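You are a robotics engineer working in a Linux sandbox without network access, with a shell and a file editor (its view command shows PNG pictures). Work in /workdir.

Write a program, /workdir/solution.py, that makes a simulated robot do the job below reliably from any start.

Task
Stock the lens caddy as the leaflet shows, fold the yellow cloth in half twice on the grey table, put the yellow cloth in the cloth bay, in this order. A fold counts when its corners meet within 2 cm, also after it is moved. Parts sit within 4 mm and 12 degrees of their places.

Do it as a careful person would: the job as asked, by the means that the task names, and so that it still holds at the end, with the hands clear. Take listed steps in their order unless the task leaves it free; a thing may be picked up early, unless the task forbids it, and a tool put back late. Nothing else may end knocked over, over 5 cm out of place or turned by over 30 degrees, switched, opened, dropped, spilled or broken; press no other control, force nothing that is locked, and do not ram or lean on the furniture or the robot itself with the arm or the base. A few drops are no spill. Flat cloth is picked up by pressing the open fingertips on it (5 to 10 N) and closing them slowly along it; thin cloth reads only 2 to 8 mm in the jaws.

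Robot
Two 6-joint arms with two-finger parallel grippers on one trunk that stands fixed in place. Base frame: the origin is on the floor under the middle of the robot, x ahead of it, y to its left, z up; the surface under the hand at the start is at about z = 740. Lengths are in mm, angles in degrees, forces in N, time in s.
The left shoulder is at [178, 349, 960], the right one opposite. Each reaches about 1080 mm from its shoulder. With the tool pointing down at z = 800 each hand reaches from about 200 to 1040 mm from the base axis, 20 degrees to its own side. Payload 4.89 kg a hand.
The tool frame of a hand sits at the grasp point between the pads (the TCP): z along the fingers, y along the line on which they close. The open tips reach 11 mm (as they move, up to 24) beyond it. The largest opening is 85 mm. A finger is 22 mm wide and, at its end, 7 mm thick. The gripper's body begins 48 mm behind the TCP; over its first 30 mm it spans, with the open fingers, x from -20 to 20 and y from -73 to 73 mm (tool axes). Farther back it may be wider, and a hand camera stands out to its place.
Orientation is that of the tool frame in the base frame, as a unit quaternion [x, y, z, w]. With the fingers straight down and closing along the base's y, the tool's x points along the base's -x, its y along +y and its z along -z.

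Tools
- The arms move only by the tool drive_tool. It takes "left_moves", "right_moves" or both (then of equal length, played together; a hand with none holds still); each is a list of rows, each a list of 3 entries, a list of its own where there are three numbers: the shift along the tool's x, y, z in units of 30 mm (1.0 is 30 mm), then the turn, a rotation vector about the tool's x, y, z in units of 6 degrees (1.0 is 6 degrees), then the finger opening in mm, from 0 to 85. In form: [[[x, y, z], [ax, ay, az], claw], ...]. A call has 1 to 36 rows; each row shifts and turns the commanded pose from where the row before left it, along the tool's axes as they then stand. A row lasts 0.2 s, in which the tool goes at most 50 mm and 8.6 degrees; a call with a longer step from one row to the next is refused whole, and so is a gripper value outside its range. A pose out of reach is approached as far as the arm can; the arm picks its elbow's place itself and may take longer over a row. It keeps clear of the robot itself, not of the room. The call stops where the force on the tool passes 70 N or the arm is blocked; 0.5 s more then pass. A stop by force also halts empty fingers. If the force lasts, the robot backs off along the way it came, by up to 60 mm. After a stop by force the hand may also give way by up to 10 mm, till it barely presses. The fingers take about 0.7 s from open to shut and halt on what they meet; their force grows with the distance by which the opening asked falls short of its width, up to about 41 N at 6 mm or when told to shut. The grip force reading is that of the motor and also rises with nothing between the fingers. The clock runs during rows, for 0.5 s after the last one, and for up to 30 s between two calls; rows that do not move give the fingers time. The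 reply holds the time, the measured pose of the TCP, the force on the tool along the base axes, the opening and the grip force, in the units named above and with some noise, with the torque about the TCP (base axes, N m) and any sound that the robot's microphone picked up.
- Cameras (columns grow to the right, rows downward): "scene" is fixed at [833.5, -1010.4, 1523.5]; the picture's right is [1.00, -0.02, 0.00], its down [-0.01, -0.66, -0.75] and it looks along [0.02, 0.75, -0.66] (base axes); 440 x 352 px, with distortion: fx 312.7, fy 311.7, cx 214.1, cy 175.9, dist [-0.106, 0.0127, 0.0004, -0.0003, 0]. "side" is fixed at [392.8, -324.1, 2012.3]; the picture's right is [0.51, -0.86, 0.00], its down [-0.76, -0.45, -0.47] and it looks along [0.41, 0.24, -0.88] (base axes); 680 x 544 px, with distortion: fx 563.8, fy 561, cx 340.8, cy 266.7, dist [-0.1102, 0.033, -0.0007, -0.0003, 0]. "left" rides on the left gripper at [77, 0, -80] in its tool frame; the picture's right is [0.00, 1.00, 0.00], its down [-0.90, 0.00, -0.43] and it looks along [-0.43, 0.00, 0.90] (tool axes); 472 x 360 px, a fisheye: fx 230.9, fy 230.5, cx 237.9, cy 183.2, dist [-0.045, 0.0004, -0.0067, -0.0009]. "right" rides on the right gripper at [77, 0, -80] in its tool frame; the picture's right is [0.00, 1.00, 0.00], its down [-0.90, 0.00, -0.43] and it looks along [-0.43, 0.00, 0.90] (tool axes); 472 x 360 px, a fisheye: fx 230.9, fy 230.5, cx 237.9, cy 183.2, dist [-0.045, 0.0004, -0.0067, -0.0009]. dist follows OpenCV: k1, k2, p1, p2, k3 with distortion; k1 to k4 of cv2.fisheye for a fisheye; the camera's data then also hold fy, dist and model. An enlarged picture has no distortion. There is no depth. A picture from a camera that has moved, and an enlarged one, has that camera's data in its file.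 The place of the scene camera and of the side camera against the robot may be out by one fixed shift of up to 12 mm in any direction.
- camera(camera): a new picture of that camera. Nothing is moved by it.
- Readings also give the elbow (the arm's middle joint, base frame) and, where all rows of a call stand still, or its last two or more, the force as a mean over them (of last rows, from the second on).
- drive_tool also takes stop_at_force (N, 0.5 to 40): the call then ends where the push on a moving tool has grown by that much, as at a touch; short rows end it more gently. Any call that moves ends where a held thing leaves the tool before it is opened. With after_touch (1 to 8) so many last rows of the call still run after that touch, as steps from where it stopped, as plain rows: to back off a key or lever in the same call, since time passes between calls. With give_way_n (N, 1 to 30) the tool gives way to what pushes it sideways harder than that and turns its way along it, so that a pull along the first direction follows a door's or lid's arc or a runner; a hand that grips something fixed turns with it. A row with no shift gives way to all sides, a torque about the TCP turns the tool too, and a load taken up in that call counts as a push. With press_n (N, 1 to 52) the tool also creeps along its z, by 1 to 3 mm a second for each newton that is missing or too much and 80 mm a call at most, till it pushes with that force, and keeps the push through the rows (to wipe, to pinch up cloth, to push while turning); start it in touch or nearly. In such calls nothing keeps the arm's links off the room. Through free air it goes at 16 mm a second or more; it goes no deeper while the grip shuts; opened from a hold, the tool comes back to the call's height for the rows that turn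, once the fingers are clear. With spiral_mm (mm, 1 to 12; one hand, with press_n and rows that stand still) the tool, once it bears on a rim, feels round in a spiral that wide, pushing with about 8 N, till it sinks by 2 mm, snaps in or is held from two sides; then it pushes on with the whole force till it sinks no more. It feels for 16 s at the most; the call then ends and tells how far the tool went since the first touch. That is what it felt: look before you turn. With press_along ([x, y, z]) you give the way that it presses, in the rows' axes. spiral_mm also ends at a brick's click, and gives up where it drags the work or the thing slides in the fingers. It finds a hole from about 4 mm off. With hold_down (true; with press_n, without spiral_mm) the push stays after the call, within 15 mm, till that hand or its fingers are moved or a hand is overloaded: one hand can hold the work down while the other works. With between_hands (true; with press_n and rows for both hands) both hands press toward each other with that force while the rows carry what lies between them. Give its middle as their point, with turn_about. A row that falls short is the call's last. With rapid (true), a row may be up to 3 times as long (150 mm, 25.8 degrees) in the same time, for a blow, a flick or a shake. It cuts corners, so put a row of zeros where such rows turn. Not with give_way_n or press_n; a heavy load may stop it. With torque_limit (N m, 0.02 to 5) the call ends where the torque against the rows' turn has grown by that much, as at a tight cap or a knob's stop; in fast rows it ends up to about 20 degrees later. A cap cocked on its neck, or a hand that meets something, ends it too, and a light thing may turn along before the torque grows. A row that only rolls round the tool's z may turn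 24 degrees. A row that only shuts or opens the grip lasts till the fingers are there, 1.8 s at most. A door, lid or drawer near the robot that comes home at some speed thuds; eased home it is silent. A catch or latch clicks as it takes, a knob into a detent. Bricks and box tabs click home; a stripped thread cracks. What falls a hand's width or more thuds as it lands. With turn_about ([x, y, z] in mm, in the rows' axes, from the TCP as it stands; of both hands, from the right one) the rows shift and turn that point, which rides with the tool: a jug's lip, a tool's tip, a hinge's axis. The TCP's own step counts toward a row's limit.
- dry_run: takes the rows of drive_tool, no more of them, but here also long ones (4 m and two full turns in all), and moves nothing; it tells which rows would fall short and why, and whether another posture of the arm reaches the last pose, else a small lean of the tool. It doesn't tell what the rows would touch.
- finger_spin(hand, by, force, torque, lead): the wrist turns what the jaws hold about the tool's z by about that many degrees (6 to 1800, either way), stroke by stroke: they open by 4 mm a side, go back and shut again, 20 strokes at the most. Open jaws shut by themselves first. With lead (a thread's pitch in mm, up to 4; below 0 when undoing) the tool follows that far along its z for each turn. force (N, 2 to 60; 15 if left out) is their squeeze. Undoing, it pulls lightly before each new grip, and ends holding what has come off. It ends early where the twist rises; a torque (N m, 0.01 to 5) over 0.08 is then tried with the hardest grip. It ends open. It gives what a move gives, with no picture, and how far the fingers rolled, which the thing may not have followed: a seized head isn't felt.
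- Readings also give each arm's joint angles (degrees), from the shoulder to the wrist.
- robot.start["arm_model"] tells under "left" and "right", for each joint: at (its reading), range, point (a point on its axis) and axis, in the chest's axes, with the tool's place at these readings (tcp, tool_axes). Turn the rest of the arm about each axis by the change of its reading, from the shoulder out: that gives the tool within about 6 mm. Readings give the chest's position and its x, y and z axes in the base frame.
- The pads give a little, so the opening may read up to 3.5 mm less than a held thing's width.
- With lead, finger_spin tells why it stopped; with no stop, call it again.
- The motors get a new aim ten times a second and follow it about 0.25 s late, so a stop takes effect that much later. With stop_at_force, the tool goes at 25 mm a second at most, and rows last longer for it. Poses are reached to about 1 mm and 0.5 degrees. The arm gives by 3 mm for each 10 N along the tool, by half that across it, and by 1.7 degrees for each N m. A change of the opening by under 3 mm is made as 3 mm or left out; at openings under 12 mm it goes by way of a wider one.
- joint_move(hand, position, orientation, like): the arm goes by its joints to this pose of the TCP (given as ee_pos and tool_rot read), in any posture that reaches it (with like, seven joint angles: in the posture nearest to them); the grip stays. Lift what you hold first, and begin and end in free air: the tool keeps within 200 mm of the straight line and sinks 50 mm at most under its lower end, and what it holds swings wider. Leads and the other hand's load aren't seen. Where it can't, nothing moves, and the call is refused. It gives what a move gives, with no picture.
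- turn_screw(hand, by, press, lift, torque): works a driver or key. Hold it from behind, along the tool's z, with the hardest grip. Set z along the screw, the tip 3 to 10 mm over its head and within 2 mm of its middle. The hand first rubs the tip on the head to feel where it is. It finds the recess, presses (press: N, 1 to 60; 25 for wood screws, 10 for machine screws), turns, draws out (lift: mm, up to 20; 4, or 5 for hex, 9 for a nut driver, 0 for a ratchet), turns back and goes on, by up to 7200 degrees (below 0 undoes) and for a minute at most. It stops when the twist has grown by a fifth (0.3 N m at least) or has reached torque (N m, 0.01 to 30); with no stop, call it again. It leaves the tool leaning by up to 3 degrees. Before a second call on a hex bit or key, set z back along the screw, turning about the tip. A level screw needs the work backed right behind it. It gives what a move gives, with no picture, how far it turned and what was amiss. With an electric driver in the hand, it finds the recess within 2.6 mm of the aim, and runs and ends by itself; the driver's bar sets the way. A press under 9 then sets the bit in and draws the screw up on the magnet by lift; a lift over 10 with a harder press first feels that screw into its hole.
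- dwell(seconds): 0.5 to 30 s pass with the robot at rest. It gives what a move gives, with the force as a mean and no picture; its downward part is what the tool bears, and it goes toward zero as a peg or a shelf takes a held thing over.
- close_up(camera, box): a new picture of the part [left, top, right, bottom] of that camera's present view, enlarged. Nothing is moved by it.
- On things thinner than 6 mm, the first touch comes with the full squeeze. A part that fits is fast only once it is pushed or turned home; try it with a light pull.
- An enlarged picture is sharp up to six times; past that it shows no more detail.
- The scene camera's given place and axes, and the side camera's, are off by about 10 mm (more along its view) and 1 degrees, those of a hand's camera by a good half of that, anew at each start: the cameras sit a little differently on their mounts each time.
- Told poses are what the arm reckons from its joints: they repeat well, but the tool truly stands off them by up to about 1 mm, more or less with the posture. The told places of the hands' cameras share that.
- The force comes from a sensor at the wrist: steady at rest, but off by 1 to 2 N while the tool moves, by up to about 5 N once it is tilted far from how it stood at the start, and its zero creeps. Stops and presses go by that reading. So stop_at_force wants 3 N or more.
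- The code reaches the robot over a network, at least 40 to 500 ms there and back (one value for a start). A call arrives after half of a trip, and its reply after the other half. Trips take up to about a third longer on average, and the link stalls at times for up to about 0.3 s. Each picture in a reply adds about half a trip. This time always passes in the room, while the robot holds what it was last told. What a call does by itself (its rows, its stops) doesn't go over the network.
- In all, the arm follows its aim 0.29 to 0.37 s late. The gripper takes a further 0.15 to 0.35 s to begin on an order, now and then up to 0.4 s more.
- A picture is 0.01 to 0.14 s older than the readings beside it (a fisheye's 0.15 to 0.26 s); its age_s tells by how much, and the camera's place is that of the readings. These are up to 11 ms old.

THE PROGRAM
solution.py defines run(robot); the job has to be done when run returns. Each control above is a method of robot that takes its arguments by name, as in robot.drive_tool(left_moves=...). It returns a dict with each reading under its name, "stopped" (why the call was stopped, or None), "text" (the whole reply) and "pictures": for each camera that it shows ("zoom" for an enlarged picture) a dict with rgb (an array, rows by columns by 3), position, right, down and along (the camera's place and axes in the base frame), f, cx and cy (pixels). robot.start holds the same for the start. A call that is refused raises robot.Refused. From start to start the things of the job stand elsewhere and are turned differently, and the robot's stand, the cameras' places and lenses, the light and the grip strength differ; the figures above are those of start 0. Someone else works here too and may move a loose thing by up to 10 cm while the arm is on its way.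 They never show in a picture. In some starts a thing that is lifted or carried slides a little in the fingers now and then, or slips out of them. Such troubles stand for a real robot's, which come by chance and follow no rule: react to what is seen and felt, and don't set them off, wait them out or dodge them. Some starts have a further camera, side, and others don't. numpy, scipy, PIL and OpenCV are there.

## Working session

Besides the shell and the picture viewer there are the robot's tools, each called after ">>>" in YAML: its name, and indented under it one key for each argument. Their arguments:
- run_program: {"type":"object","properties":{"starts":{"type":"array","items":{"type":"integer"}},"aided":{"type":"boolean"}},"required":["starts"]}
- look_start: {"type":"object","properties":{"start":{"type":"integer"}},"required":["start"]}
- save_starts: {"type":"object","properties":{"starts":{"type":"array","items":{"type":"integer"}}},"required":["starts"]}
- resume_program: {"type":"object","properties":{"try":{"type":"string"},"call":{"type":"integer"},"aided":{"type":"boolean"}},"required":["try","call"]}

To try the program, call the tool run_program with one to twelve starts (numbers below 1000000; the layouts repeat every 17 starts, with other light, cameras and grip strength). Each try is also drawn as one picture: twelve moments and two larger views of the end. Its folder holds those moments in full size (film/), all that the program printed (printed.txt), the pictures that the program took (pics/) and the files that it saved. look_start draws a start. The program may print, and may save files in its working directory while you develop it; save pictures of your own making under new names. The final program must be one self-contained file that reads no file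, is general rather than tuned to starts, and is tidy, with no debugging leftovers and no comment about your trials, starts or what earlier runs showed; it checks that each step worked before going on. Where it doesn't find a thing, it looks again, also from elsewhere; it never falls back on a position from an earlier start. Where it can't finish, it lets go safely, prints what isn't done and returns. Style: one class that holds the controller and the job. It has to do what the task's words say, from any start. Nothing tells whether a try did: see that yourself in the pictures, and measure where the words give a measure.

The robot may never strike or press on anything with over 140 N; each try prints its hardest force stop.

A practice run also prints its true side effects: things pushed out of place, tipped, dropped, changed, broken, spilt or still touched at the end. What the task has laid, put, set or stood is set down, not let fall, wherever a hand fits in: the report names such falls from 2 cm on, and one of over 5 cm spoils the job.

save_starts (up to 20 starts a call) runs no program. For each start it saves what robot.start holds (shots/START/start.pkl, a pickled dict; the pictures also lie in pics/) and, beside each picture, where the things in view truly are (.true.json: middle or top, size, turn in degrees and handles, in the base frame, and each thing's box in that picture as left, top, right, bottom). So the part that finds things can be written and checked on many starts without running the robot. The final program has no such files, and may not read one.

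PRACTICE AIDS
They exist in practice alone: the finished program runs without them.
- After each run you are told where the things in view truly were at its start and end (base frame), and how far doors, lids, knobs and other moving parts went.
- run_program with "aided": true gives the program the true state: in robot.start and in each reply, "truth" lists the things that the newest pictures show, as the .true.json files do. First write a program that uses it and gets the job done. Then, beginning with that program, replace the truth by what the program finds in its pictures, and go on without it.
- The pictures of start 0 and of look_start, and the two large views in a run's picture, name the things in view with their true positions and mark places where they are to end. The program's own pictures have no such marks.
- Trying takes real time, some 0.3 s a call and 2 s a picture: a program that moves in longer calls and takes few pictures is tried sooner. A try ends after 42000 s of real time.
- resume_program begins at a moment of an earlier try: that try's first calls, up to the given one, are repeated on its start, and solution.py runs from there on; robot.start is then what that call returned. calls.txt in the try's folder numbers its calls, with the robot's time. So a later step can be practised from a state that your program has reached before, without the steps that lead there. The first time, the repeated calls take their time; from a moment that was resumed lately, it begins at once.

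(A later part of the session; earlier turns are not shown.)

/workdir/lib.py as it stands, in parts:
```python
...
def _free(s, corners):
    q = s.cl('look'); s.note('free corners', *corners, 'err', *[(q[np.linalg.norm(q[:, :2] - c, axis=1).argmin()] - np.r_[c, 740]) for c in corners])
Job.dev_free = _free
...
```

>>> run_program:
  starts: [120,121,122,123,124,125,126,127,128,129,130,131]
  aided: true

```text
start 120: the program ran to its end; ended at 1446 s after 661 calls; force stops 0; side effects: none; picture: runs/053_start120/film.png
truly, at the start (base frame, mm): lens caddy middle [747.0, 116.0, 754.0], turned -105.0 degrees; spare lens middle [621.0, 337.0, 761.0], turned -152.0 degrees; air blower middle [508.0, 126.0, 789.0], turned -51.0 degrees; wipes tin middle [744.0, 332.0, 768.0], turned -39.0 degrees; lens fluid bottle middle [516.0, 258.0, 780.0], turned 106.0 degrees; swab tube middle [533.0, 204.0, 778.0], turned -127.0 degrees; lens brush middle [687.0, 280.0, 778.0], turned 57.0 degrees; inspection torch middle [868.0, 274.0, 777.0], turned -145.0 degrees; yellow cloth middle [609.0, -263.0, 754.0], its own corners [[617.0, -139.0, 742.0], [644.0, -228.0, 741.0], [660.0, -372.0, 741.0], [596.0, -252.0, 778.0]], 21% lying open; grey table top [699.0, -155.0, 740.0], turned -90.0 degrees; cloth bay top [813.0, 98.0, 744.0], turned -105.0 degrees; leaflet middle [843.0, -525.0, 873.0], turned -90.0 degrees
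truly, at the end (base frame, mm): lens caddy middle [747.0, 116.0, 754.0], turned -105.0 degrees; spare lens middle [709.0, 182.0, 765.0], turned -106.0 degrees; air blower middle [692.0, 121.0, 793.0], turned -66.0 degrees; wipes tin middle [679.0, 68.0, 772.0], turned -111.0 degrees; lens fluid bottle middle [644.0, 209.0, 784.0], turned -147.0 degrees; swab tube middle [631.0, 162.0, 782.0], turned 166.0 degrees; lens brush middle [620.0, 120.0, 782.0], turned 112.0 degrees; inspection torch middle [610.0, 81.0, 781.0], turned -104.0 degrees; yellow cloth middle [549.0, -140.0, 743.0], its own corners [[487.0, -263.0, 748.0], [487.0, -15.0, 742.0], [488.0, -18.0, 741.0], [487.0, -260.0, 741.0]], 49% lying open; grey table top [699.0, -155.0, 740.0], turned -90.0 degrees; cloth bay top [813.0, 98.0, 744.0], turned -105.0 degrees

start 121: the program ran to its end; ended at 1389 s after 685 calls; force stops 0; side effects: none; picture: runs/053_start121/film.png
truly, at the start (base frame, mm): lens caddy middle [814.0, 152.0, 754.0], turned -91.0 degrees; spare lens middle [566.0, 1.0, 761.0], turned -147.0 degrees; air blower middle [735.0, -4.0, 789.0], turned 119.0 degrees; wipes tin middle [647.0, 381.0, 768.0], turned -11.0 degrees; lens fluid bottle middle [581.0, 194.0, 780.0], turned -120.0 degrees; swab tube middle [595.0, 300.0, 778.0], turned -64.0 degrees; lens brush middle [785.0, 368.0, 778.0], turned -169.0 degrees; inspection torch middle [861.0, 303.0, 777.0], turned -105.0 degrees; yellow cloth middle [665.0, -258.0, 756.0], its own corners [[654.0, -147.0, 743.0], [656.0, -233.0, 741.0], [717.0, -368.0, 743.0], [676.0, -225.0, 764.0]], 25% lying open; grey table top [749.0, -155.0, 740.0], turned -90.0 degrees; cloth bay top [883.0, 150.0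, 744.0], turned -91.0 degrees
truly, at the end (base frame, mm): lens caddy middle [814.0, 152.0, 754.0], turned -91.0 degrees; spare lens middle [762.0, 208.0, 765.0], turned 174.0 degrees; air blower middle [759.0, 143.0, 793.0], turned 90.0 degrees; wipes tin middle [759.0, 90.0, 772.0], turned -86.0 degrees; lens fluid bottle middle [691.0, 218.0, 784.0], turned 164.0 degrees; swab tube middle [691.0, 170.0, 782.0], turned -116.0 degrees; lens brush middle [689.0, 128.0, 782.0], turned 84.0 degrees; inspection torch middle [689.0, 87.0, 781.0], turned -173.0 degrees; yellow cloth middle [885.0, 141.0, 749.0], its own corners [[896.0, 80.0, 745.0], [949.0, 83.0, 745.0], [949.0, 81.0, 745.0], [937.0, 77.0, 757.0]], 26% lying open; grey table top [749.0, -155.0, 740.0], turned -90.0 degrees; cloth bay top [883.0, 150.0, 744.0], turned -91.0 degrees

start 122: the program ran to its end; ended at 1627 s after 674 calls; force stops 0; side effects: none; picture: runs/053_start122/film.png
truly, at the start (base frame, mm): lens caddy middle [835.0, 209.0, 754.0], turned 176.0 degrees; spare lens middle [625.0, 73.0, 761.0], turned -116.0 degrees; air blower middle [813.0, 422.0, 789.0], turned 110.0 degrees; wipes tin middle [602.0, 405.0, 768.0], turned 57.0 degrees; lens fluid bottle middle [791.0, 492.0, 780.0], turned 76.0 degrees; swab tube middle [879.0, 474.0, 778.0], turned 68.0 degrees; lens brush middle [743.0, 431.0, 778.0], turned 92.0 degrees; inspection torch middle [681.0, 417.0, 777.0], turned 58.0 degrees; yellow cloth middle [739.0, -146.0, 756.0], its own corners [[701.0, -50.0, 741.0], [745.0, -137.0, 741.0], [813.0, -233.0, 741.0], [791.0, -96.0, 741.0]], 30% lying open; grey table top [799.0, -55.0, 740.0], turned -90.0 degrees; cloth bay top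 [830.0, 140.0, 744.0], turned 176.0 degrees
truly, at the end (base frame, mm): lens caddy middle [835.0, 209.0, 754.0], turned 176.0 degrees; spare lens middle [893.0, 258.0, 765.0], turned -104.0 degrees; air blower middle [829.0, 264.0, 793.0], turned 128.0 degrees; wipes tin middle [774.0, 267.0, 772.0], turned 43.0 degrees; lens fluid bottle middle [907.0, 329.0, 784.0], turned 53.0 degrees; swab tube middle [858.0, 331.0, 782.0], turned 58.0 degrees; lens brush middle [815.0, 334.0, 782.0], turned 63.0 degrees; inspection torch middle [774.0, 338.0, 781.0], turned 50.0 degrees; yellow cloth middle [659.0, -136.0, 743.0], its own corners [[609.0, -260.0, 750.0], [595.0, -19.0, 745.0], [591.0, -14.0, 746.0], [610.0, -266.0, 751.0]], 51% lying open; grey table top [799.0, -55.0, 740.0], turned -90.0 degrees; cloth bay top [830.0, 140.0, 744.0], turned 176.0 degrees

start 123: the program ran to its end; ended at 1474 s after 668 calls; force stops 0; side effects: none; picture: runs/053_start123/film.png
truly, at the start (base frame, mm): lens caddy middle [705.0, 203.0, 754.0], turned -89.0 degrees; spare lens middle [494.0, 17.0, 761.0], turned -1.0 degrees; air blower middle [477.0, 405.0, 789.0], turned 8.0 degrees; wipes tin middle [457.0, 327.0, 768.0], turned 104.0 degrees; lens fluid bottle middle [596.0, -21.0, 780.0], turned 26.0 degrees; swab tube middle [589.0, 65.0, 778.0], turned 51.0 degrees; lens brush middle [448.0, 172.0, 778.0], turned -138.0 degrees; inspection torch middle [513.0, 321.0, 777.0], turned -152.0 degrees; yellow cloth middle [551.0, -170.0, 754.0], its own corners [[542.0, -52.0, 743.0], [558.0, -146.0, 741.0], [599.0, -256.0, 741.0], [588.0, -156.0, 741.0]], 30% lying open; grey table top [649.0, -105.0, 740.0], turned -90.0 degrees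; cloth bay top [774.0, 203.0, 744.0], turned -89.0 degrees
truly, at the end (base frame, mm): lens caddy middle [705.0, 203.0, 754.0], turned -89.0 degrees; spare lens middle [650.0, 257.0, 765.0], turned 97.0 degrees; air blower middle [651.0, 192.0, 793.0], turned -57.0 degrees; wipes tin middle [651.0, 138.0, 772.0], turned 45.0 degrees; lens fluid bottle middle [580.0, 265.0, 784.0], turned 143.0 degrees; swab tube middle [581.0, 216.0, 782.0], turned 15.0 degrees; lens brush middle [581.0, 174.0, 782.0], turned -45.0 degrees; inspection torch middle [582.0, 133.0, 781.0], turned 139.0 degrees; yellow cloth middle [506.0, -48.0, 744.0], its own corners [[450.0, -109.0, 747.0], [446.0, -110.0, 748.0], [447.0, -106.0, 746.0], [448.0, -109.0, 743.0]], 26% lying open; grey table top [649.0, -105.0, 740.0], turned -90.0 degrees; cloth bay top [774.0, 203.0, 744.0], turned -89.0 degrees; leaflet middle [793.0, -475.0, 873.0], turned -90.0 degrees

start 124: the program ran to its end; ended at 1367 s after 658 calls; force stops 0; side effects: none; picture: runs/053_start124/film.png
truly, at the start (base frame, mm): lens caddy middle [845.0, 165.0, 754.0], turned -86.0 degrees; spare lens middle [634.0, -50.0, 761.0], turned 116.0 degrees; air blower middle [633.0, 120.0, 789.0], turned -175.0 degrees; wipes tin middle [638.0, 196.0, 768.0], turned -128.0 degrees; lens fluid bottle middle [604.0, 287.0, 780.0], turned 99.0 degrees; swab tube middle [777.0, 333.0, 778.0], turned -30.0 degrees; lens brush middle [624.0, 51.0, 778.0], turned 107.0 degrees; inspection torch middle [713.0, -22.0, 777.0], turned 21.0 degrees; yellow cloth middle [735.0, -210.0, 754.0], its own corners [[701.0, -98.0, 742.0], [749.0, -162.0, 741.0], [813.0, -267.0, 741.0], [758.0, -213.0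, 749.0]], 24% lying open; grey table top [799.0, -155.0, 740.0], turned -90.0 degrees; cloth bay top [914.0, 170.0, 744.0], turned -86.0 degrees
truly, at the end (base frame, mm): lens caddy middle [845.0, 165.0, 754.0], turned -86.0 degrees; spare lens middle [788.0, 217.0, 765.0], turned 80.0 degrees; air blower middle [791.0, 152.0, 793.0], turned -169.0 degrees; wipes tin middle [795.0, 97.0, 772.0], turned 176.0 degrees; lens fluid bottle middle [717.0, 221.0, 784.0], turned 14.0 degrees; swab tube middle [721.0, 172.0, 782.0], turned -83.0 degrees; lens brush middle [724.0, 130.0, 782.0], turned -155.0 degrees; inspection torch middle [725.0, 89.0, 781.0], turned -21.0 degrees; yellow cloth middle [693.0, -95.0, 742.0], its own corners [[822.0, -38.0, 746.0], [572.0, -30.0, 742.0], [567.0, -36.0, 750.0], [817.0, -37.0, 747.0]], 50% lying open; grey table top [799.0, -155.0, 740.0], turned -90.0 degrees; cloth bay top [914.0, 170.0, 744.0], turned -86.0 degrees

start 125: the program ran to its end; ended at 1442 s after 686 calls; force stops 0; side effects: none; picture: runs/053_start125/film.png
truly, at the start (base frame, mm): lens caddy middle [796.0, 157.0, 754.0], turned -172.0 degrees; spare lens middle [637.0, 132.0, 761.0], turned -7.0 degrees; air blower middle [623.0, 394.0, 789.0], turned 94.0 degrees; wipes tin middle [688.0, 397.0, 768.0], turned -44.0 degrees; lens fluid bottle middle [644.0, -67.0, 780.0], turned -44.0 degrees; swab tube middle [584.0, 309.0, 778.0], turned -124.0 degrees; lens brush middle [648.0, 236.0, 778.0], turned -86.0 degrees; inspection torch middle [809.0, 433.0, 777.0], turned 118.0 degrees; yellow cloth middle [737.0, -190.0, 755.0], its own corners [[704.0, -82.0, 742.0], [724.0, -172.0, 741.0], [808.0, -261.0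, 741.0], [763.0, -157.0, 741.0]], 26% lying open; grey table top [799.0, -105.0, 740.0], turned -90.0 degrees; cloth bay top [806.0, 89.0, 744.0], turned -172.0 degrees
truly, at the end (base frame, mm): lens caddy middle [796.0, 157.0, 754.0], turned -172.0 degrees; spare lens middle [843.0, 219.0, 765.0], turned 3.0 degrees; air blower middle [779.0, 210.0, 793.0], turned 76.0 degrees; wipes tin middle [725.0, 202.0, 772.0], turned -62.0 degrees; lens fluid bottle middle [841.0, 289.0, 784.0], turned -4.0 degrees; swab tube middle [794.0, 282.0, 782.0], turned -107.0 degrees; lens brush middle [752.0, 276.0, 782.0], turned -91.0 degrees; inspection torch middle [711.0, 270.0, 781.0], turned 101.0 degrees; yellow cloth middle [646.0, -191.0, 744.0], its own corners [[590.0, -256.0, 741.0], [590.0, -257.0, 743.0], [591.0, -257.0, 746.0], [595.0, -258.0, 741.0]], 26% lying open; grey table top [799.0, -105.0, 740.0], turned -90.0 degrees; cloth bay top [806.0, 89.0, 744.0], turned -172.0 degrees

start 126: the program ran to its end; ended at 1346 s after 559 calls; force stops 0; side effects: none; picture: runs/053_start126/film.png
truly, at the start (base frame, mm): lens caddy middle [692.0, 111.0, 754.0], turned -92.0 degrees; spare lens middle [551.0, -91.0, 761.0], turned 45.0 degrees; air blower middle [458.0, 265.0, 789.0], turned -65.0 degrees; wipes tin middle [638.0, 314.0, 768.0], turned 55.0 degrees; lens fluid bottle middle [461.0, 137.0, 780.0], turned -122.0 degrees; swab tube middle [527.0, 275.0, 778.0], turned -165.0 degrees; lens brush middle [764.0, 288.0, 778.0], turned -108.0 degrees; inspection torch middle [660.0, -79.0, 777.0], turned -178.0 degrees; yellow cloth middle [564.0, -240.0, 756.0], its own corners [[543.0, -126.0, 741.0], [549.0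, -217.0, 741.0], [615.0, -322.0, 741.0], [656.0, -252.0, 741.0]], 29% lying open; grey table top [649.0, -205.0, 740.0], turned -90.0 degrees; cloth bay top [761.0, 109.0, 744.0], turned -92.0 degrees
truly, at the end (base frame, mm): lens caddy middle [692.0, 111.0, 754.0], turned -92.0 degrees; spare lens middle [638.0, 167.0, 765.0], turned 8.0 degrees; air blower middle [637.0, 102.0, 793.0], turned -120.0 degrees; wipes tin middle [636.0, 48.0, 772.0], turned -19.0 degrees; lens fluid bottle middle [569.0, 178.0, 784.0], turned 166.0 degrees; swab tube middle [568.0, 129.0, 782.0], turned 139.0 degrees; lens brush middle [567.0, 88.0, 782.0], turned 141.0 degrees; inspection torch middle [566.0, 47.0, 781.0], turned 137.0 degrees; yellow cloth middle [764.0, 114.0, 748.0], its own corners [[826.0, 176.0, 748.0], [824.0, 171.0, 752.0], [832.0, 172.0, 745.0], [820.0, 173.0, 746.0]], 27% lying open; grey table top [649.0, -205.0, 740.0], turned -90.0 degrees; cloth bay top [761.0, 109.0, 744.0], turned -92.0 degrees; leaflet middle [793.0, -575.0, 873.0], turned -90.0 degrees

start 127: the program ran to its end; ended at 1339 s after 639 calls; force stops 0; side effects: none; picture: runs/053_start127/film.png
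truly, at the start (base frame, mm): lens caddy middle [745.0, 207.0, 754.0], turned -112.0 degrees; spare lens middle [653.0, 470.0, 761.0], turned 120.0 degrees; air blower middle [487.0, 166.0, 789.0], turned -125.0 degrees; wipes tin middle [543.0, 401.0, 768.0], turned 8.0 degrees; lens fluid bottle middle [776.0, 454.0, 780.0], turned 22.0 degrees; swab tube middle [502.0, 342.0, 778.0], turned 29.0 degrees; lens brush middle [866.0, 415.0, 778.0], turned -115.0 degrees; inspection torch middle [492.0, 289.0, 777.0], turned 46.0 degrees; yellow cloth middle [603.0, -133.0, 758.0], its own corners [[613.0, -10.0, 742.0], [615.0, -103.0, 741.0], [648.0, -240.0, 741.0], [520.0, -163.0, 741.0]], 25% lying open; grey table top [699.0, -55.0, 740.0], turned -90.0 degrees; cloth bay top [809.0, 180.0, 744.0], turned -112.0 degrees; leaflet middle [843.0, -425.0, 873.0], turned -90.0 degrees
truly, at the end (base frame, mm): lens caddy middle [744.0, 206.0, 754.0], turned -112.0 degrees; spare lens middle [714.0, 277.0, 765.0], turned 152.0 degrees; air blower middle [690.0, 217.0, 793.0], turned -86.0 degrees; wipes tin middle [669.0, 168.0, 772.0], turned 33.0 degrees; lens fluid bottle middle [652.0, 312.0, 784.0], turned 82.0 degrees; swab tube middle [634.0, 266.0, 782.0], turned -70.0 degrees; lens brush middle [620.0, 227.0, 782.0], turned -71.0 degrees; inspection torch middle [603.0, 190.0, 781.0], turned 95.0 degrees; yellow cloth middle [609.0, -144.0, 752.0], its own corners [[591.0, -146.0, 750.0], [641.0, -126.0, 740.0], [575.0, -207.0, 742.0], [575.0, -160.0, 742.0]], 19% lying open; grey table top [699.0, -55.0, 740.0], turned -90.0 degrees; cloth bay top [808.0, 180.0, 744.0], turned -112.0 degrees

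start 128: the program ran to its end; ended at 1393 s after 627 calls; force stops 0; side effects: none; picture: runs/053_start128/film.png
truly, at the start (base frame, mm): lens caddy middle [741.0, 44.0, 754.0], turned -82.0 degrees; spare lens middle [555.0, -159.0, 761.0], turned -163.0 degrees; air blower middle [729.0, 277.0, 789.0], turned -51.0 degrees; wipes tin middle [707.0, 208.0, 768.0], turned 20.0 degrees; lens fluid bottle middle [884.0, 200.0, 780.0], turned -97.0 degrees; swab tube middle [534.0, 224.0, 778.0], turned 165.0 degrees; lens brush middle [479.0, 200.0, 778.0], turned -29.0 degrees; inspection torch middle [832.0, 239.0, 777.0], turned 28.0 degrees; yellow cloth middle [624.0, -297.0, 754.0], its own corners [[562.0, -198.0, 743.0], [619.0, -264.0, 741.0], [724.0, -345.0, 741.0], [615.0, -261.0, 762.0]], 25% lying open; grey table top [699.0, -205.0, 740.0], turned -90.0 degrees; cloth bay top [809.0, 54.0, 744.0], turned -82.0 degrees
truly, at the end (base frame, mm): lens caddy middle [741.0, 44.0, 754.0], turned -82.0 degrees; spare lens middle [680.0, 92.0, 765.0], turned 180.0 degrees; air blower middle [688.0, 27.0, 793.0], turned -92.0 degrees; wipes tin middle [696.0, -27.0, 772.0], turned -18.0 degrees; lens fluid bottle middle [608.0, 90.0, 784.0], turned -40.0 degrees; swab tube middle [616.0, 43.0, 782.0], turned 130.0 degrees; lens brush middle [622.0, 2.0, 782.0], turned -111.0 degrees; inspection torch middle [626.0, -40.0, 781.0], turned -27.0 degrees; yellow cloth middle [564.0, -341.0, 745.0], its own corners [[546.0, -476.0, 752.0], [532.0, -269.0, 745.0], [493.0, -206.0, 741.0], [573.0, -429.0, 741.0]], 44% lying open; grey table top [699.0, -205.0, 740.0], turned -90.0 degrees; cloth bay top [809.0, 54.0, 744.0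], turned -82.0 degrees

start 129: the program ran to its end; ended at 1516 s after 704 calls; force stops 0; side effects: care torch on the floor; picture: runs/053_start129/film.png
truly, at the start (base frame, mm): lens caddy middle [810.0, 168.0, 754.0], turned -91.0 degrees; spare lens middle [570.0, -39.0, 761.0], turned -64.0 degrees; air blower middle [569.0, 117.0, 789.0], turned 112.0 degrees; wipes tin middle [643.0, 316.0, 768.0], turned -83.0 degrees; lens fluid bottle middle [573.0, 295.0, 780.0], turned -93.0 degrees; swab tube middle [794.0, 305.0, 778.0], turned -14.0 degrees; lens brush middle [850.0, 316.0, 778.0], turned -38.0 degrees; inspection torch middle [705.0, 337.0, 777.0], turned 134.0 degrees; yellow cloth middle [666.0, -228.0, 755.0], its own corners [[668.0, -102.0, 741.0], [694.0, -197.0, 741.0], [715.0, -318.0, 741.0], [608.0, -253.0, 767.0]], 23% lying open; grey table top [749.0, -155.0, 740.0], turned -90.0 degrees; cloth bay top [879.0, 166.0, 744.0], turned -91.0 degrees
truly, at the end (base frame, mm): lens caddy middle [810.0, 168.0, 754.0], turned -91.0 degrees; spare lens middle [757.0, 225.0, 765.0], turned -98.0 degrees; air blower middle [756.0, 159.0, 793.0], turned 83.0 degrees; wipes tin middle [754.0, 106.0, 772.0], turned -159.0 degrees; lens fluid bottle middle [687.0, 236.0, 784.0], turned 167.0 degrees; swab tube middle [686.0, 187.0, 782.0], turned -72.0 degrees; lens brush middle [685.0, 144.0, 782.0], turned -147.0 degrees; inspection torch middle [44.0, 283.0, 10.0], turned 75.0 degrees; yellow cloth middle [882.0, 171.0, 748.0], its own corners [[946.0, 231.0, 751.0], [939.0, 229.0, 751.0], [949.0, 229.0, 745.0], [943.0, 226.0, 746.0]], 26% lying open; grey table top [749.0, -155.0, 740.0], turned -90.0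 degrees; cloth bay top [879.0, 166.0, 744.0], turned -91.0 degrees

start 130: the program ran to its end; ended at 1393 s after 652 calls; force stops 0; side effects: none; picture: runs/053_start130/film.png
truly, at the start (base frame, mm): lens caddy middle [810.0, 74.0, 754.0], turned 164.0 degrees; spare lens middle [598.0, -78.0, 761.0], turned -15.0 degrees; air blower middle [614.0, 99.0, 789.0], turned -22.0 degrees; wipes tin middle [591.0, 219.0, 768.0], turned 26.0 degrees; lens fluid bottle middle [780.0, 347.0, 780.0], turned -44.0 degrees; swab tube middle [570.0, 320.0, 778.0], turned 78.0 degrees; lens brush middle [842.0, 306.0, 778.0], turned -110.0 degrees; inspection torch middle [709.0, 349.0, 777.0], turned 149.0 degrees; yellow cloth middle [720.0, -227.0, 756.0], its own corners [[699.0, -112.0, 742.0], [712.0, -198.0, 741.0], [811.0, -301.0, 741.0], [659.0, -239.0, 741.0]], 26% lying open; grey table top [749.0, -155.0, 740.0], turned -90.0 degrees; cloth bay top [791.0, 7.0, 744.0], turned 164.0 degrees
truly, at the end (base frame, mm): lens caddy middle [810.0, 74.0, 754.0], turned 164.0 degrees; spare lens middle [877.0, 111.0, 765.0], turned 5.0 degrees; air blower middle [815.0, 129.0, 793.0], turned -16.0 degrees; wipes tin middle [762.0, 143.0, 772.0], turned 22.0 degrees; lens fluid bottle middle [904.0, 176.0, 784.0], turned -46.0 degrees; swab tube middle [857.0, 189.0, 782.0], turned 68.0 degrees; lens brush middle [817.0, 200.0, 782.0], turned -147.0 degrees; inspection torch middle [778.0, 211.0, 781.0], turned 137.0 degrees; yellow cloth middle [664.0, -328.0, 743.0], its own corners [[755.0, -400.0, 745.0], [545.0, -448.0, 741.0], [547.0, -198.0, 741.0], [784.0, -211.0, 747.0]], 84% lying open; grey table top [749.0, -155.0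, 740.0], turned -90.0 degrees; cloth bay top [791.0, 7.0, 744.0], turned 164.0 degrees

start 131: the program ran to its end; ended at 1270 s after 649 calls; force stops 0; side effects: none; picture: runs/053_start131/film.png
truly, at the start (base frame, mm): lens caddy middle [828.0, 35.0, 754.0], turned -146.0 degrees; spare lens middle [610.0, -14.0, 761.0], turned -55.0 degrees; air blower middle [614.0, 171.0, 789.0], turned 38.0 degrees; wipes tin middle [817.0, 261.0, 768.0], turned -158.0 degrees; lens fluid bottle middle [666.0, 324.0, 780.0], turned -62.0 degrees; swab tube middle [774.0, 315.0, 778.0], turned -155.0 degrees; lens brush middle [699.0, 277.0, 778.0], turned -174.0 degrees; inspection torch middle [839.0, 317.0, 777.0], turned 9.0 degrees; yellow cloth middle [770.0, -277.0, 756.0], its own corners [[749.0, -162.0, 742.0], [762.0, -248.0, 741.0], [861.0, -351.0, 741.0], [709.0, -289.0, 741.0]], 26% lying open; grey table top [799.0, -205.0, 740.0], turned -90.0 degrees; cloth bay top [867.0, -22.0, 744.0], turned -146.0 degrees; leaflet middle [943.0, -575.0, 873.0], turned -90.0 degrees
truly, at the end (base frame, mm): lens caddy middle [829.0, 35.0, 754.0], turned -146.0 degrees; spare lens middle [844.0, 110.0, 765.0], turned -20.0 degrees; air blower middle [790.0, 74.0, 793.0], turned 44.0 degrees; wipes tin middle [745.0, 42.0, 772.0], turned -85.0 degrees; lens fluid bottle middle [810.0, 173.0, 784.0], turned -14.0 degrees; swab tube middle [771.0, 146.0, 782.0], turned -168.0 degrees; lens brush middle [736.0, 122.0, 782.0], turned -156.0 degrees; inspection torch middle [703.0, 99.0, 781.0], turned 21.0 degrees; yellow cloth middle [770.0, -274.0, 750.0], its own corners [[690.0, -249.0, 748.0], [713.0, -217.0, 741.0], [799.0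, -158.0, 745.0], [687.0, -322.0, 756.0]], 26% lying open; grey table top [799.0, -205.0, 740.0], turned -90.0 degrees; cloth bay top [868.0, -22.0, 744.0], turned -146.0 degrees
```

```bash
cd /workdir; cp final_050.py solution.py; for S in 120 121 122 123 124 125 126 127 128 129 130 131; do echo == $S; grep -E "VARIANT|PAIRS (folds 2|dip|DONE|before pat|after pat)|STEP (stow|fold|shake)|CRASH|UNFIN|GIVE|LOST|STOCKED" runs/053_start$S/log.txt | cut -c1-150 | awk '{$2="";$3=""; print}' | sed -e 's/ab \([0-9]*\) cd \([0-9]*\) | ad \([0-9]*\) bc \([0-9]*\) | ac \([0-9]*\) bd \([0-9]*\)/\1,\2,\3,\4,\5,\6/' | tr '\n' ';' | sed 's/  */ /g; s/PAIRS //g; s/STEP //g'; echo; done
```

```text
== 120
1496 STOCKED 7 481.30;1581 shake_out 1 0.20;2167 shake_out 2 0.54;2651 fold 4 0.76;2873 GIVE UP 1.50 1.50;3666 fold 7 1.02;4351 fold 9 0.51;4859 folds 2 13,3,9,6,8,7;4859 VARIANT A 228.13 -225.00 0.00;5083 folds 2 12,3,9,5,7,5;5083 stow 11 0.28;5500 dip 13,3,10,4,9,5;5685 dip 13,3,11,5,9,5;5777 folds 2 14,3,12,5,10,6;5777 DONE 14,3,12,5,10,6;5796 before pat 14,3,12,5,10,6;5884 after pat 15,3,13,3,12,4;6396 shake_out 1 0.38;6918 shake_out 2 0.58;7517 fold 4 0.97;8010 UNFINISHED the cloth could not be folded neatly;
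== 121
1447 STOCKED 7 457.20;1531 shake_out 1 0.25;2107 shake_out 2 0.49;2654 fold 4 0.79;2920 fold 7 0.79;3769 fold 9 0.51;4049 GIVE UP 2.00 2.00;4381 shake_out 10 0.52;4931 fold 12 1.00;5148 GIVE UP 1.60 1.60;5572 fold 14 1.03;6265 fold 16 0.52;6773 folds 2 2,14,15,2,2,14;6773 VARIANT B 131.31 -135.00 270.00;6961 folds 2 3,14,15,2,1,13;6961 stow 18 0.27;7374 dip 50,14,40,1,50,15;7528 dip 53,16,41,2,52,17;7604 folds 2 53,16,41,2,52,17;7604 DONE 53,16,41,2,52,17;7618 before pat 53,16,41,2,52,17;7714 after pat 53,17,42,2,53,18;
== 122
523 LOST spare lens 45.20 [660.3,73.2,900.2,-19.9,-0.2,0.2];1839 STOCKED 7 600.90;1939 shake_out 1 0.30;2435 shake_out 2 0.56;2898 shake_out 3 0.80;3925 fold 5 0.79;4248 fold 8 0.82;4979 fold 10 0.50;5618 folds 2 13,2,14,5,16,5;5618 VARIANT A 126.02 -135.00 0.00;5618 shake_out 11 0.28;6160 shake_out 12 0.42;7059 fold 16 0.77;7340 GIVE UP 1.60 1.60;7764 fold 18 0.97;8403 UNFINISHED the cloth could not be folded neatly;
== 123
1519 STOCKED 7 490.50;1607 shake_out 1 0.31;1961 shake_out 2 0.35;2379 shake_out 3 0.63;2953 fold 5 0.94;3774 fold 7 0.52;4368 folds 2 5,5,2,7,4,4;4368 VARIANT A 231.39 -225.00 0.00;4582 folds 2 6,5,2,7,3,5;4582 stow 9 0.27;5001 dip 8,3,3,8,1,5;5167 dip 7,5,3,9,2,4;5247 folds 2 7,5,4,9,2,5;5247 DONE 7,5,4,9,2,5;5263 before pat 7,5,4,9,2,5;5373 after pat 7,4,3,8,1,5;6070 shake_out 1 0.36;6581 shake_out 2 0.57;7095 fold 4 0.94;7740 fold 6 0.51;8487 UNFINISHED the cloth could not be folded neatly;
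== 124
1433 STOCKED 7 448.10;1519 shake_out 1 0.24;2135 shake_out 2 0.59;2582 fold 4 0.89;2790 GIVE UP 2.00 1.70;3500 fold 7 0.99;4145 fold 9 0.53;4674 folds 2 12,20,5,12,20,10;4674 VARIANT B 136.07 -135.00 270.00;4674 shake_out 10 0.27;5184 shake_out 11 0.28;5728 shake_out 12 0.68;6222 shake_out 13 0.53;6740 fold 15 0.97;7350 fold 17 0.52;7583 GIVE UP 2.30 2.00;7914 UNFINISHED the cloth could not be folded neatly;
== 125
1485 STOCKED 7 456.90;1572 shake_out 1 0.27;2203 shake_out 2 0.49;2604 shake_out 3 0.67;3372 fold 5 0.77;3697 fold 8 0.80;4357 fold 10 0.51;4639 GIVE UP 2.60 2.60;4993 shake_out 11 0.53;5216 shake_out 12 0.50;5783 shake_out 13 0.52;6345 shake_out 15 0.88;6924 fold 17 0.91;7567 fold 19 0.52;8225 UNFINISHED the cloth could not be folded neatly;
== 126
1740 STOCKED 7 548.00;1839 shake_out 1 0.29;2440 shake_out 2 0.42;2690 shake_out 3 0.42;3600 shake_out 4 0.64;4041 fold 6 0.66;4370 fold 9 0.68;5097 fold 11 0.51;5812 folds 2 6,13,9,9,7,11;5812 VARIANT A 123.57 -135.00 0.00;6078 folds 2 5,13,9,8,6,10;6078 stow 13 0.27;6567 dip 6,11,8,10,7,8;6772 dip 7,12,7,12,7,8;6872 folds 2 6,12,7,11,8,8;6872 DONE 6,12,7,11,8,8;6890 before pat 6,12,7,11,8,8;6995 after pat 6,12,7,10,7,7;
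== 127
1406 STOCKED 7 449.60;1487 shake_out 1 0.25;2042 shake_out 2 0.63;2433 fold 4 0.99;3076 fold 6 0.51;3505 GIVE UP 2.50 2.50;3849 shake_out 7 0.53;4345 shake_out 8 0.48;4776 shake_out 9 0.50;5288 shake_out 10 0.51;5784 shake_out 11 0.50;6322 shake_out 12 0.50;6757 shake_out 13 0.47;7283 shake_out 14 0.49;7741 shake_out 15 0.47;8236 UNFINISHED the cloth could not be folded neatly;
== 128
1513 STOCKED 7 477.60;1600 shake_out 1 0.26;2162 shake_out 2 0.61;2627 fold 4 0.81;3464 fold 6 0.50;3763 GIVE UP 1.90 1.90;4141 shake_out 7 0.52;4646 shake_out 8 0.48;5065 shake_out 9 0.47;5567 shake_out 10 0.58;6068 shake_out 11 0.47;6540 shake_out 12 0.50;6918 shake_out 13 0.24;7370 shake_out 14 0.43;7600 shake_out 15 0.45;7851 UNFINISHED the cloth could not be folded neatly;
== 129
1607 LOST inspection torch 12.00 [696.2,233.3,986.1,-23.1,0.2,0.0];2147 STOCKED 6 743.20;2230 shake_out 1 0.23;2488 shake_out 2 0.26;3125 shake_out 3 0.60;3771 shake_out 4 0.70;4379 fold 6 0.90;4628 GIVE UP 1.60 2.00;5006 fold 8 1.02;5692 fold 10 0.52;6261 folds 2 5,5,8,9,7,7;6261 VARIANT A 128.29 -135.00 0.00;6505 folds 2 6,5,8,9,6,6;6505 stow 12 0.27;6977 dip 8,6,7,12,6,8;7185 dip 8,6,6,14,6,9;7271 folds 2 7,6,6,12,7,7;7271 DONE 7,6,6,12,7,7;7286 before pat 7,6,6,12,7,7;7372 after pat 7,6,7,11,7,7;
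== 130
1448 STOCKED 7 458.30;1540 shake_out 1 0.27;2162 shake_out 2 0.43;2640 fold 4 0.82;3525 fold 6 0.49;4145 folds 2 4,7,1,10,8,5;4145 VARIANT B 246.65 -225.00 -270.00;4335 folds 2 5,8,2,11,10,5;4335 stow 8 0.27;4758 dip 5,3,7,5,8,3;4934 dip 2,3,7,6,8,4;5020 folds 2 3,3,6,6,8,4;5020 DONE 3,3,6,6,8,4;5033 before pat 3,3,6,6,8,4;5111 after pat 2,4,5,6,8,3;5652 shake_out 1 0.45;6256 shake_out 2 0.56;6843 shake_out 4 0.84;7494 shake_out 7 0.94;7942 UNFINISHED the cloth could not be folded neatly;
== 131
1325 STOCKED 7 417.70;1415 shake_out 1 0.27;2111 shake_out 2 0.50;2756 fold 6 0.96;3586 fold 8 0.52;4133 folds 2 10,9,6,5,10,6;4133 VARIANT A 233.44 -225.00 0.00;4382 folds 2 10,8,6,5,9,7;4382 stow 10 0.27;4808 dip 9,10,3,6,10,10;4988 dip 10,10,3,4,11,9;5303 VARIANT C;5334 folds 2 7,15,9,4,9,11;5509 folds 2 10,14,9,4,12,11;5509 stow 12 0.27;5983 dip 14,23,9,4,17,18;6083 folds 2 11,13,2,3,13,11;6083 DONE 11,13,2,3,13,11;6098 before pat 11,13,2,3,13,11;6190 after pat 8,10,3,2,10,8;6584 shake_out 1 0.27;6933 shake_out 2 0.27;7375 shake_out 3 0.26;7902 UNFINISHED the cloth could not be folded neatly;
```

```bash
cd /workdir; grep -n -B14 -A22 "LOST" runs/053_start129/log.txt | cut -c1-260; echo; grep -n -B6 -A12 "LOST" runs/053_start122/log.txt | cut -c1-220
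```

```text
126- 1472  485.5 c228  HELD lens brush true-prior [0.7,0.3,-0.2] true-fit [0.4,-0.4,-0.9] tilt true 1 prior 0.51 fit 0.51
127- 1472  485.5 c228 n068 caddy 1.00 [809.4,168.1,740.0] -91.37
128- 1481  488.1 c230 n069 held lens brush 0.85 0.00 [-0.0,-0.0,0.1] 0 17.60
129- 1481  488.1 c230  HELD lens brush true-prior [-0.2,0.1,-0.1] true-fit [-0.2,0.1,-0.0] tilt true 0 prior 0.32 fit 0.32
130- 1481  488.1 c230 n070 caddy 1.00 [809.2,168.2,740.0] -91.35
131- 1507  496.3 c234  stop stopped in row 16 (left hand): the force on the tool changed by as much as was asked; the commanded pose now l
132- 1507  496.3 c234  insert lens brush [-0.1,0.2,0.2,0.0,0.0,0.3] [0.1, -0.1, 1.0]
133- 1534  505.4 c238 n071 seated lens brush 0.64 1.00 [1.1,0.6,-0.1] 0.77
134- 1543  508.8 c240 n072 fit inspection torch 14 0.76 0.99 [705.7,338.3,740.0]
135- 1545  508.8 c241  plan inspection torch 9.00 [705.7,338.3,807.9,4.7,0.0,0.0] 35.00
136- 1556  513.5 c243 n073 fit inspection torch 8 0.71 1.00 [704.6,338.5,740.0]
137- 1565  517.2 c245 n074 fit inspection torch 8 0.75 1.00 [704.6,338.4,740.0]
138- 1582  523.6 c247  grip inspection torch 16.80 19.30 [0.0, -0.2, 0.5]
139- 1603  529.5 c250  stop stopped in row 5 (left hand): the held thing left the tool; the commanded pose is now the measured one
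140: 1607  530.8 c251  LOST inspection torch 12.00 [696.2,233.3,986.1,-23.1,0.2,0.0]
141- 1618  534.8 c254 n075 again inspection torch
142- 1675  555.8 c266  spot caddy 1.23
143- 1685  559.7 c268 n076 caddy 0.73 [809.9,165.9,740.0] -92.28
144- 1685  559.7 c268  table [[498.0,-748.0],[994.0,428.0]]
145- 1686  559.7 c268  spot inspection torch [(0.08, [683.0, 103.0, 744.0])]
146- 1689  559.7 c269 n077 again inspection torch
147- 1744  581.1 c281  spot caddy 1.23
148- 1754  585.2 c283 n078 caddy 0.72 [809.7,166.3,740.0] -92.34
149- 1754  585.2 c283  table [[498.0,-748.0],[994.0,428.0]]
150- 1754  585.2 c283  spot inspection torch [(0.08, [683.0, 103.0, 744.0])]
151- 1757  585.2 c284 n079 again inspection torch
152- 1811  606.2 c296  spot caddy 1.23
153- 1821  610.1 c298 n080 caddy 0.75 [809.9,166.1,740.0] -92.25
154- 1821  610.1 c298  table [[498.0,-748.0],[994.0,428.0]]
155- 1821  610.1 c298  spot inspection torch [(0.08, [683.0, 103.0, 744.0])]
156- 1824  610.1 c299 n081 again inspection torch
157- 1885  631.8 c311  spot caddy 1.23
158- 1896  635.8 c313 n082 caddy 0.77 [810.0,165.7,740.0] -92.31
159- 1896  635.8 c313  table [[498.0,-748.0],[994.0,428.0]]
160- 1897  635.8 c313  spot inspection torch [(0.08, [683.0, 103.0, 744.0])]
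161- 1905  638.9 c315 n083 caddy 0.75 [809.6,166.5,740.0] -92.00
162- 1912  641.6 c317  in hole spare lens 0.76

13-  460  158.0 c61 n001 fit spare lens 14 0.75 0.83 [626.1,72.7,740.0]
14-  464  158.0 c62  plan spare lens 9.00 [626.1,72.7,786.3,-19.9,0.0,0.0] 70.00
15-  476  163.1 c64 n002 fit spare lens 8 0.75 0.84 [626.1,72.7,740.0]
16-  489  168.3 c66 n003 fit spare lens 8 0.65 0.80 [626.6,72.7,740.0]
17-  505  174.8 c68  grip spare lens 51.60 23.20 [0.2, 0.6, 0.1]
18-  518  178.7 c70  stop stopped in row 7 (left hand): the held thing left the tool; the commanded pose is now the measured one
19:  523  180.6 c71  LOST spare lens 45.20 [660.3,73.2,900.2,-19.9,-0.2,0.2]
20-  533  184.6 c74 n004 again spare lens
21-  593  208.2 c86  spot caddy 1.42
22-  602  212.6 c88 n005 caddy 0.91 [834.1,208.0,740.0] 176.12
23-  602  212.6 c88  table [[550.0,-644.0],[1042.0,536.0]]
24-  603  212.6 c88  spot spare lens [(0.54, [675.0, 91.0, 740.0]), (0.22, [890.0, 324.0, 744.0]), (0.17, [780.0, 322.0, 762.0])]
25-  604  212.6 c88  spot air blower [(0.69, [813.0, 422.0, 740.0]), (0.0, [828.0, 263.0, 744.0])]
26-  604  212.6 c88  spot lens fluid bottle [(0.54, [792.0, 493.0, 740.0]), (0.05, [819.0, 538.0, 740.0]), (0.01, [906.0, 327.0, 744.0])]
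27-  604  212.6 c88  spot swab tube [(0.53, [878.0, 475.0, 740.0]), (0.01, [857.0, 331.0, 744.0])]
28-  605  212.6 c88  spot lens brush [(0.6, [742.0, 431.0, 740.0]), (0.28, [700.0, -139.0, 740.0]), (0.2, [783.0, -110.0, 740.0])]
29-  605  212.6 c88  spot inspection torch [(0.64, [682.0, 419.0, 740.0]), (0.05, [775.0, 336.0, 744.0])]
30-  617  212.6 c88  spot wipes tin [(0.49, [602.0, 404.0, 740.0]), (0.36, [602.0, 398.0, 740.0]), (0.29, [852.0, -228.0, 740.0])]
31-  645  226.4 c90 n006 fit spare lens 14 0.69 0.85 [674.5,89.7,740.0]
```

```bash
cd /workdir; for S in 120 121 122 123 124 125 126 127 128 129 130 131; do echo == $S; grep -E "PAIRS folds 1|free corners|GIVE| pair |STEP fold|clamped" runs/053_start$S/log.txt | cut -c20-250 | sed 's/free corners/FC/'; done | cut -c1-210 | grep -B6 "GIVE" | grep -v "^--"
```

```text
== 120
STEP fold 4 0.76
clamped 0 left 1.50 19.70 [-0.7, -1.9, 5.9] right 1.50 19.90 [-1.3, 1.3, -1.3]
FC 0 blunt [1.7,19.7,21.3,-6.6] shifts [[2.4,3.3],[1.9,24.5]] err [[1.0,3.6,9.0]] [[8.8,-4.9,20.0]]
GIVE UP 1.50 1.50
PAIRS folds 1 ab 13 cd 7 | ad 247 bc 251 | ac 254 bd 244
PAIRS folds 1 ab 12 cd 6 | ad 249 bc 251 | ac 255 bd 245
STEP fold 9 0.51
clamped 1 left 2.00 27.20 [2.5, 0.7, 5.9] right 2.30 14.70 [-1.5, 0.0, 3.9]
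pair [[0.0,0.0,0.0],[11.2,8.9,0.0]]
FC 1 blunt [9.1,7.8,-11.2,14.3] shifts [[-4.8,10.8],[-2.2,18.6]] err [[1.6,2.4,10.0],[11.6,9.4,1.0]] [[3.5,115.3,10.0],[13.5,122.3,1.0]]
GIVE UP 2.00 2.00
PAIRS folds 1 ab 16 cd 14 | ad 250 bc 256 | ac 264 bd 241
STEP fold 12 1.00
clamped 0 left 2.00 10.70 [1.8, 0.6, 3.9] right 1.60 26.60 [1.0, 1.2, 5.0]
FC 0 blunt [3.0,11.1,19.0,-9.9] shifts [[-0.9,-1.1],[-3.7,17.9]] err [[-1.7,2.7,1.0]] [[1.5,-3.6,11.0]]
GIVE UP 1.60 1.60
FC 1 blunt [5.8,4.1,0.7,12.9] shifts [[9.7,9.3],[-2.7,14.2]] err [[0.8,3.4,7.0],[-3.2,-10.6,3.0]] [[10.2,107.0,3.0],[14.2,121.0,7.0]]
FC 1 blunt [8.6,4.3,-3.0] shifts [[6.0,-1.9],[3.9,-1.3]] err [[-1.2,5.2,7.0],[-6.2,-7.8,3.0]] [[9.4,109.3,3.0],[32.4,107.3,70.0]]
FC 1 blunt [11.5,4.3,-9.2] shifts [[-0.2,-1.7],[-2.1,-1.5]] err [[0.0,7.0,8.0],[2.0,-7.0,34.0]] [[21.5,108.8,30.0],[11.5,110.8,4.0]]
STEP fold 16 0.77
clamped 0 left 1.60 20.90 [0.8, -0.2, 4.8] right 2.00 26.60 [3.0, -2.2, 7.2]
FC 0 blunt [16.7,7.1,6.3,-2.9] shifts [[3.0,-15.2],[6.1,-8.9]] err [[-5.1,-2.2,1.0]] [[-3.6,-1.1,1.0]]
GIVE UP 1.60 1.60
FC 1 blunt [6.4,4.4,-4.8] shifts [[3.1,0.1],[4.2,-1.5]] err [[1.2,-116.6,7.0],[29.2,-114.6,69.0]] [[-3.0,-2.3,4.0],[-4.0,-0.3,7.0]]
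FC 1 blunt [7.2,2.0,-9.4] shifts [[-1.1,1.8],[-0.4,-0.6]] err [[2.3,-118.4,7.0],[15.3,-119.4,29.0]] [[-2.6,-1.7,3.0],[-3.6,0.3,7.0]]
== 124
STEP fold 4 0.89
clamped 0 left 2.00 11.50 [1.1, 0.0, 2.3] right 1.70 16.20 [0.9, -1.5, -3.3]
FC 0 blunt [5.2,13.3,4.3,1.5] shifts [[10.5,-4.7],[-3.0,-0.7]] err [[0.5,2.5,4.0]] [[5.7,-2.9,13.0]]
GIVE UP 2.00 1.70
PAIRS folds 1 ab 241 cd 251 | ad 4 bc 9 | ac 248 bd 244
PAIRS folds 1 ab 241 cd 250 | ad 4 bc 8 | ac 247 bd 244
STEP fold 17 0.52
clamped 1 left 2.30 13.30 [1.9, 0.3, 3.6] right 2.00 35.80 [-0.2, -2.0, -4.4]
pair [[0.0,0.0,0.0],[-10.0,-11.3,0.0]]
FC 1 blunt [11.0,0.5,-10.0,15.1] shifts [[-1.0,10.7],[-10.3,10.7]] err [[0.6,3.3,2.0],[-6.4,-1.7,10.0]] [[4.5,119.9,10.0],[11.5,124.9,2.0]]
GIVE UP 2.30 2.00
PAIRS folds 1 ab 246 cd 244 | ad 8 bc 2 | ac 246 bd 244
PAIRS folds 1 ab 245 cd 241 | ad 7 bc 7 | ac 243 bd 244
STEP fold 10 0.51
clamped 1 left 2.60 12.10 [1.9, 0.6, 2.6] right 2.60 11.90 [1.5, 1.1, 3.4]
pair [[0.0,0.0,0.0],[-6.7,-12.1,0.0]]
FC 1 blunt [7.1,0.1,-3.1,13.8] shifts [[5.9,16.7],[-8.5,17.7]] err [[-2.2,1.0,1.0],[-6.2,-12.0,2.0]] [[10.3,108.1,2.0],[14.3,121.1,1.0]]
GIVE UP 2.60 2.60
PAIRS folds 1 ab 4 cd 3 | ad 246 bc 244 | ac 248 bd 242
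PAIRS folds 1 ab 5 cd 4 | ad 242 bc 242 | ac 246 bd 238
STEP fold 6 0.51
clamped 1 left 2.50 7.80 [0.1, 0.9, 0.3] right 2.50 8.20 [0.0, 0.8, 4.2]
pair [[-2.0,0.2,0.0],[3.0,5.2,0.0]]
FC 1 blunt [13.3,5.5,-8.7,7.1] shifts [[0.3,11.8],[-5.3,17.5]] err [[-1.0,1.7,2.0],[3.0,5.7,2.0]] [[7.4,118.7,2.0],[11.4,122.7,2.0]]
GIVE UP 2.50 2.50
PAIRS folds 1 ab 245 cd 245 | ad 10 bc 9 | ac 241 bd 249
PAIRS folds 1 ab 244 cd 246 | ad 10 bc 7 | ac 241 bd 248
STEP fold 6 0.50
clamped 1 left 1.90 30.00 [1.7, 0.3, 1.9] right 1.90 28.40 [1.4, -1.0, 4.7]
pair [[0.0,0.0,0.0],[-7.4,-12.6,0.0]]
FC 1 blunt [9.2,1.5,-0.9,14.6] shifts [[8.1,12.9],[-5.4,15.6]] err [[-2.1,1.5,1.0],[-7.1,-12.5,2.0]] [[10.6,107.1,2.0],[15.6,121.1,1.0]]
GIVE UP 1.90 1.90
PAIRS folds 1 ab 256 cd 249 | ad 8 bc 11 | ac 247 bd 258
== 129
STEP fold 6 0.90
clamped 0 left 1.60 39.70 [0.8, 0.4, 5.0] right 2.00 13.10 [1.3, 0.6, 2.8]
FC 0 blunt [1.6,7.5,15.6,-12.5] shifts [[-11.2,-16.4],[-3.5,-0.3]] err [[1.3,3.2,10.0]] [[-0.1,-2.6,3.0]]
GIVE UP 1.60 2.00
```

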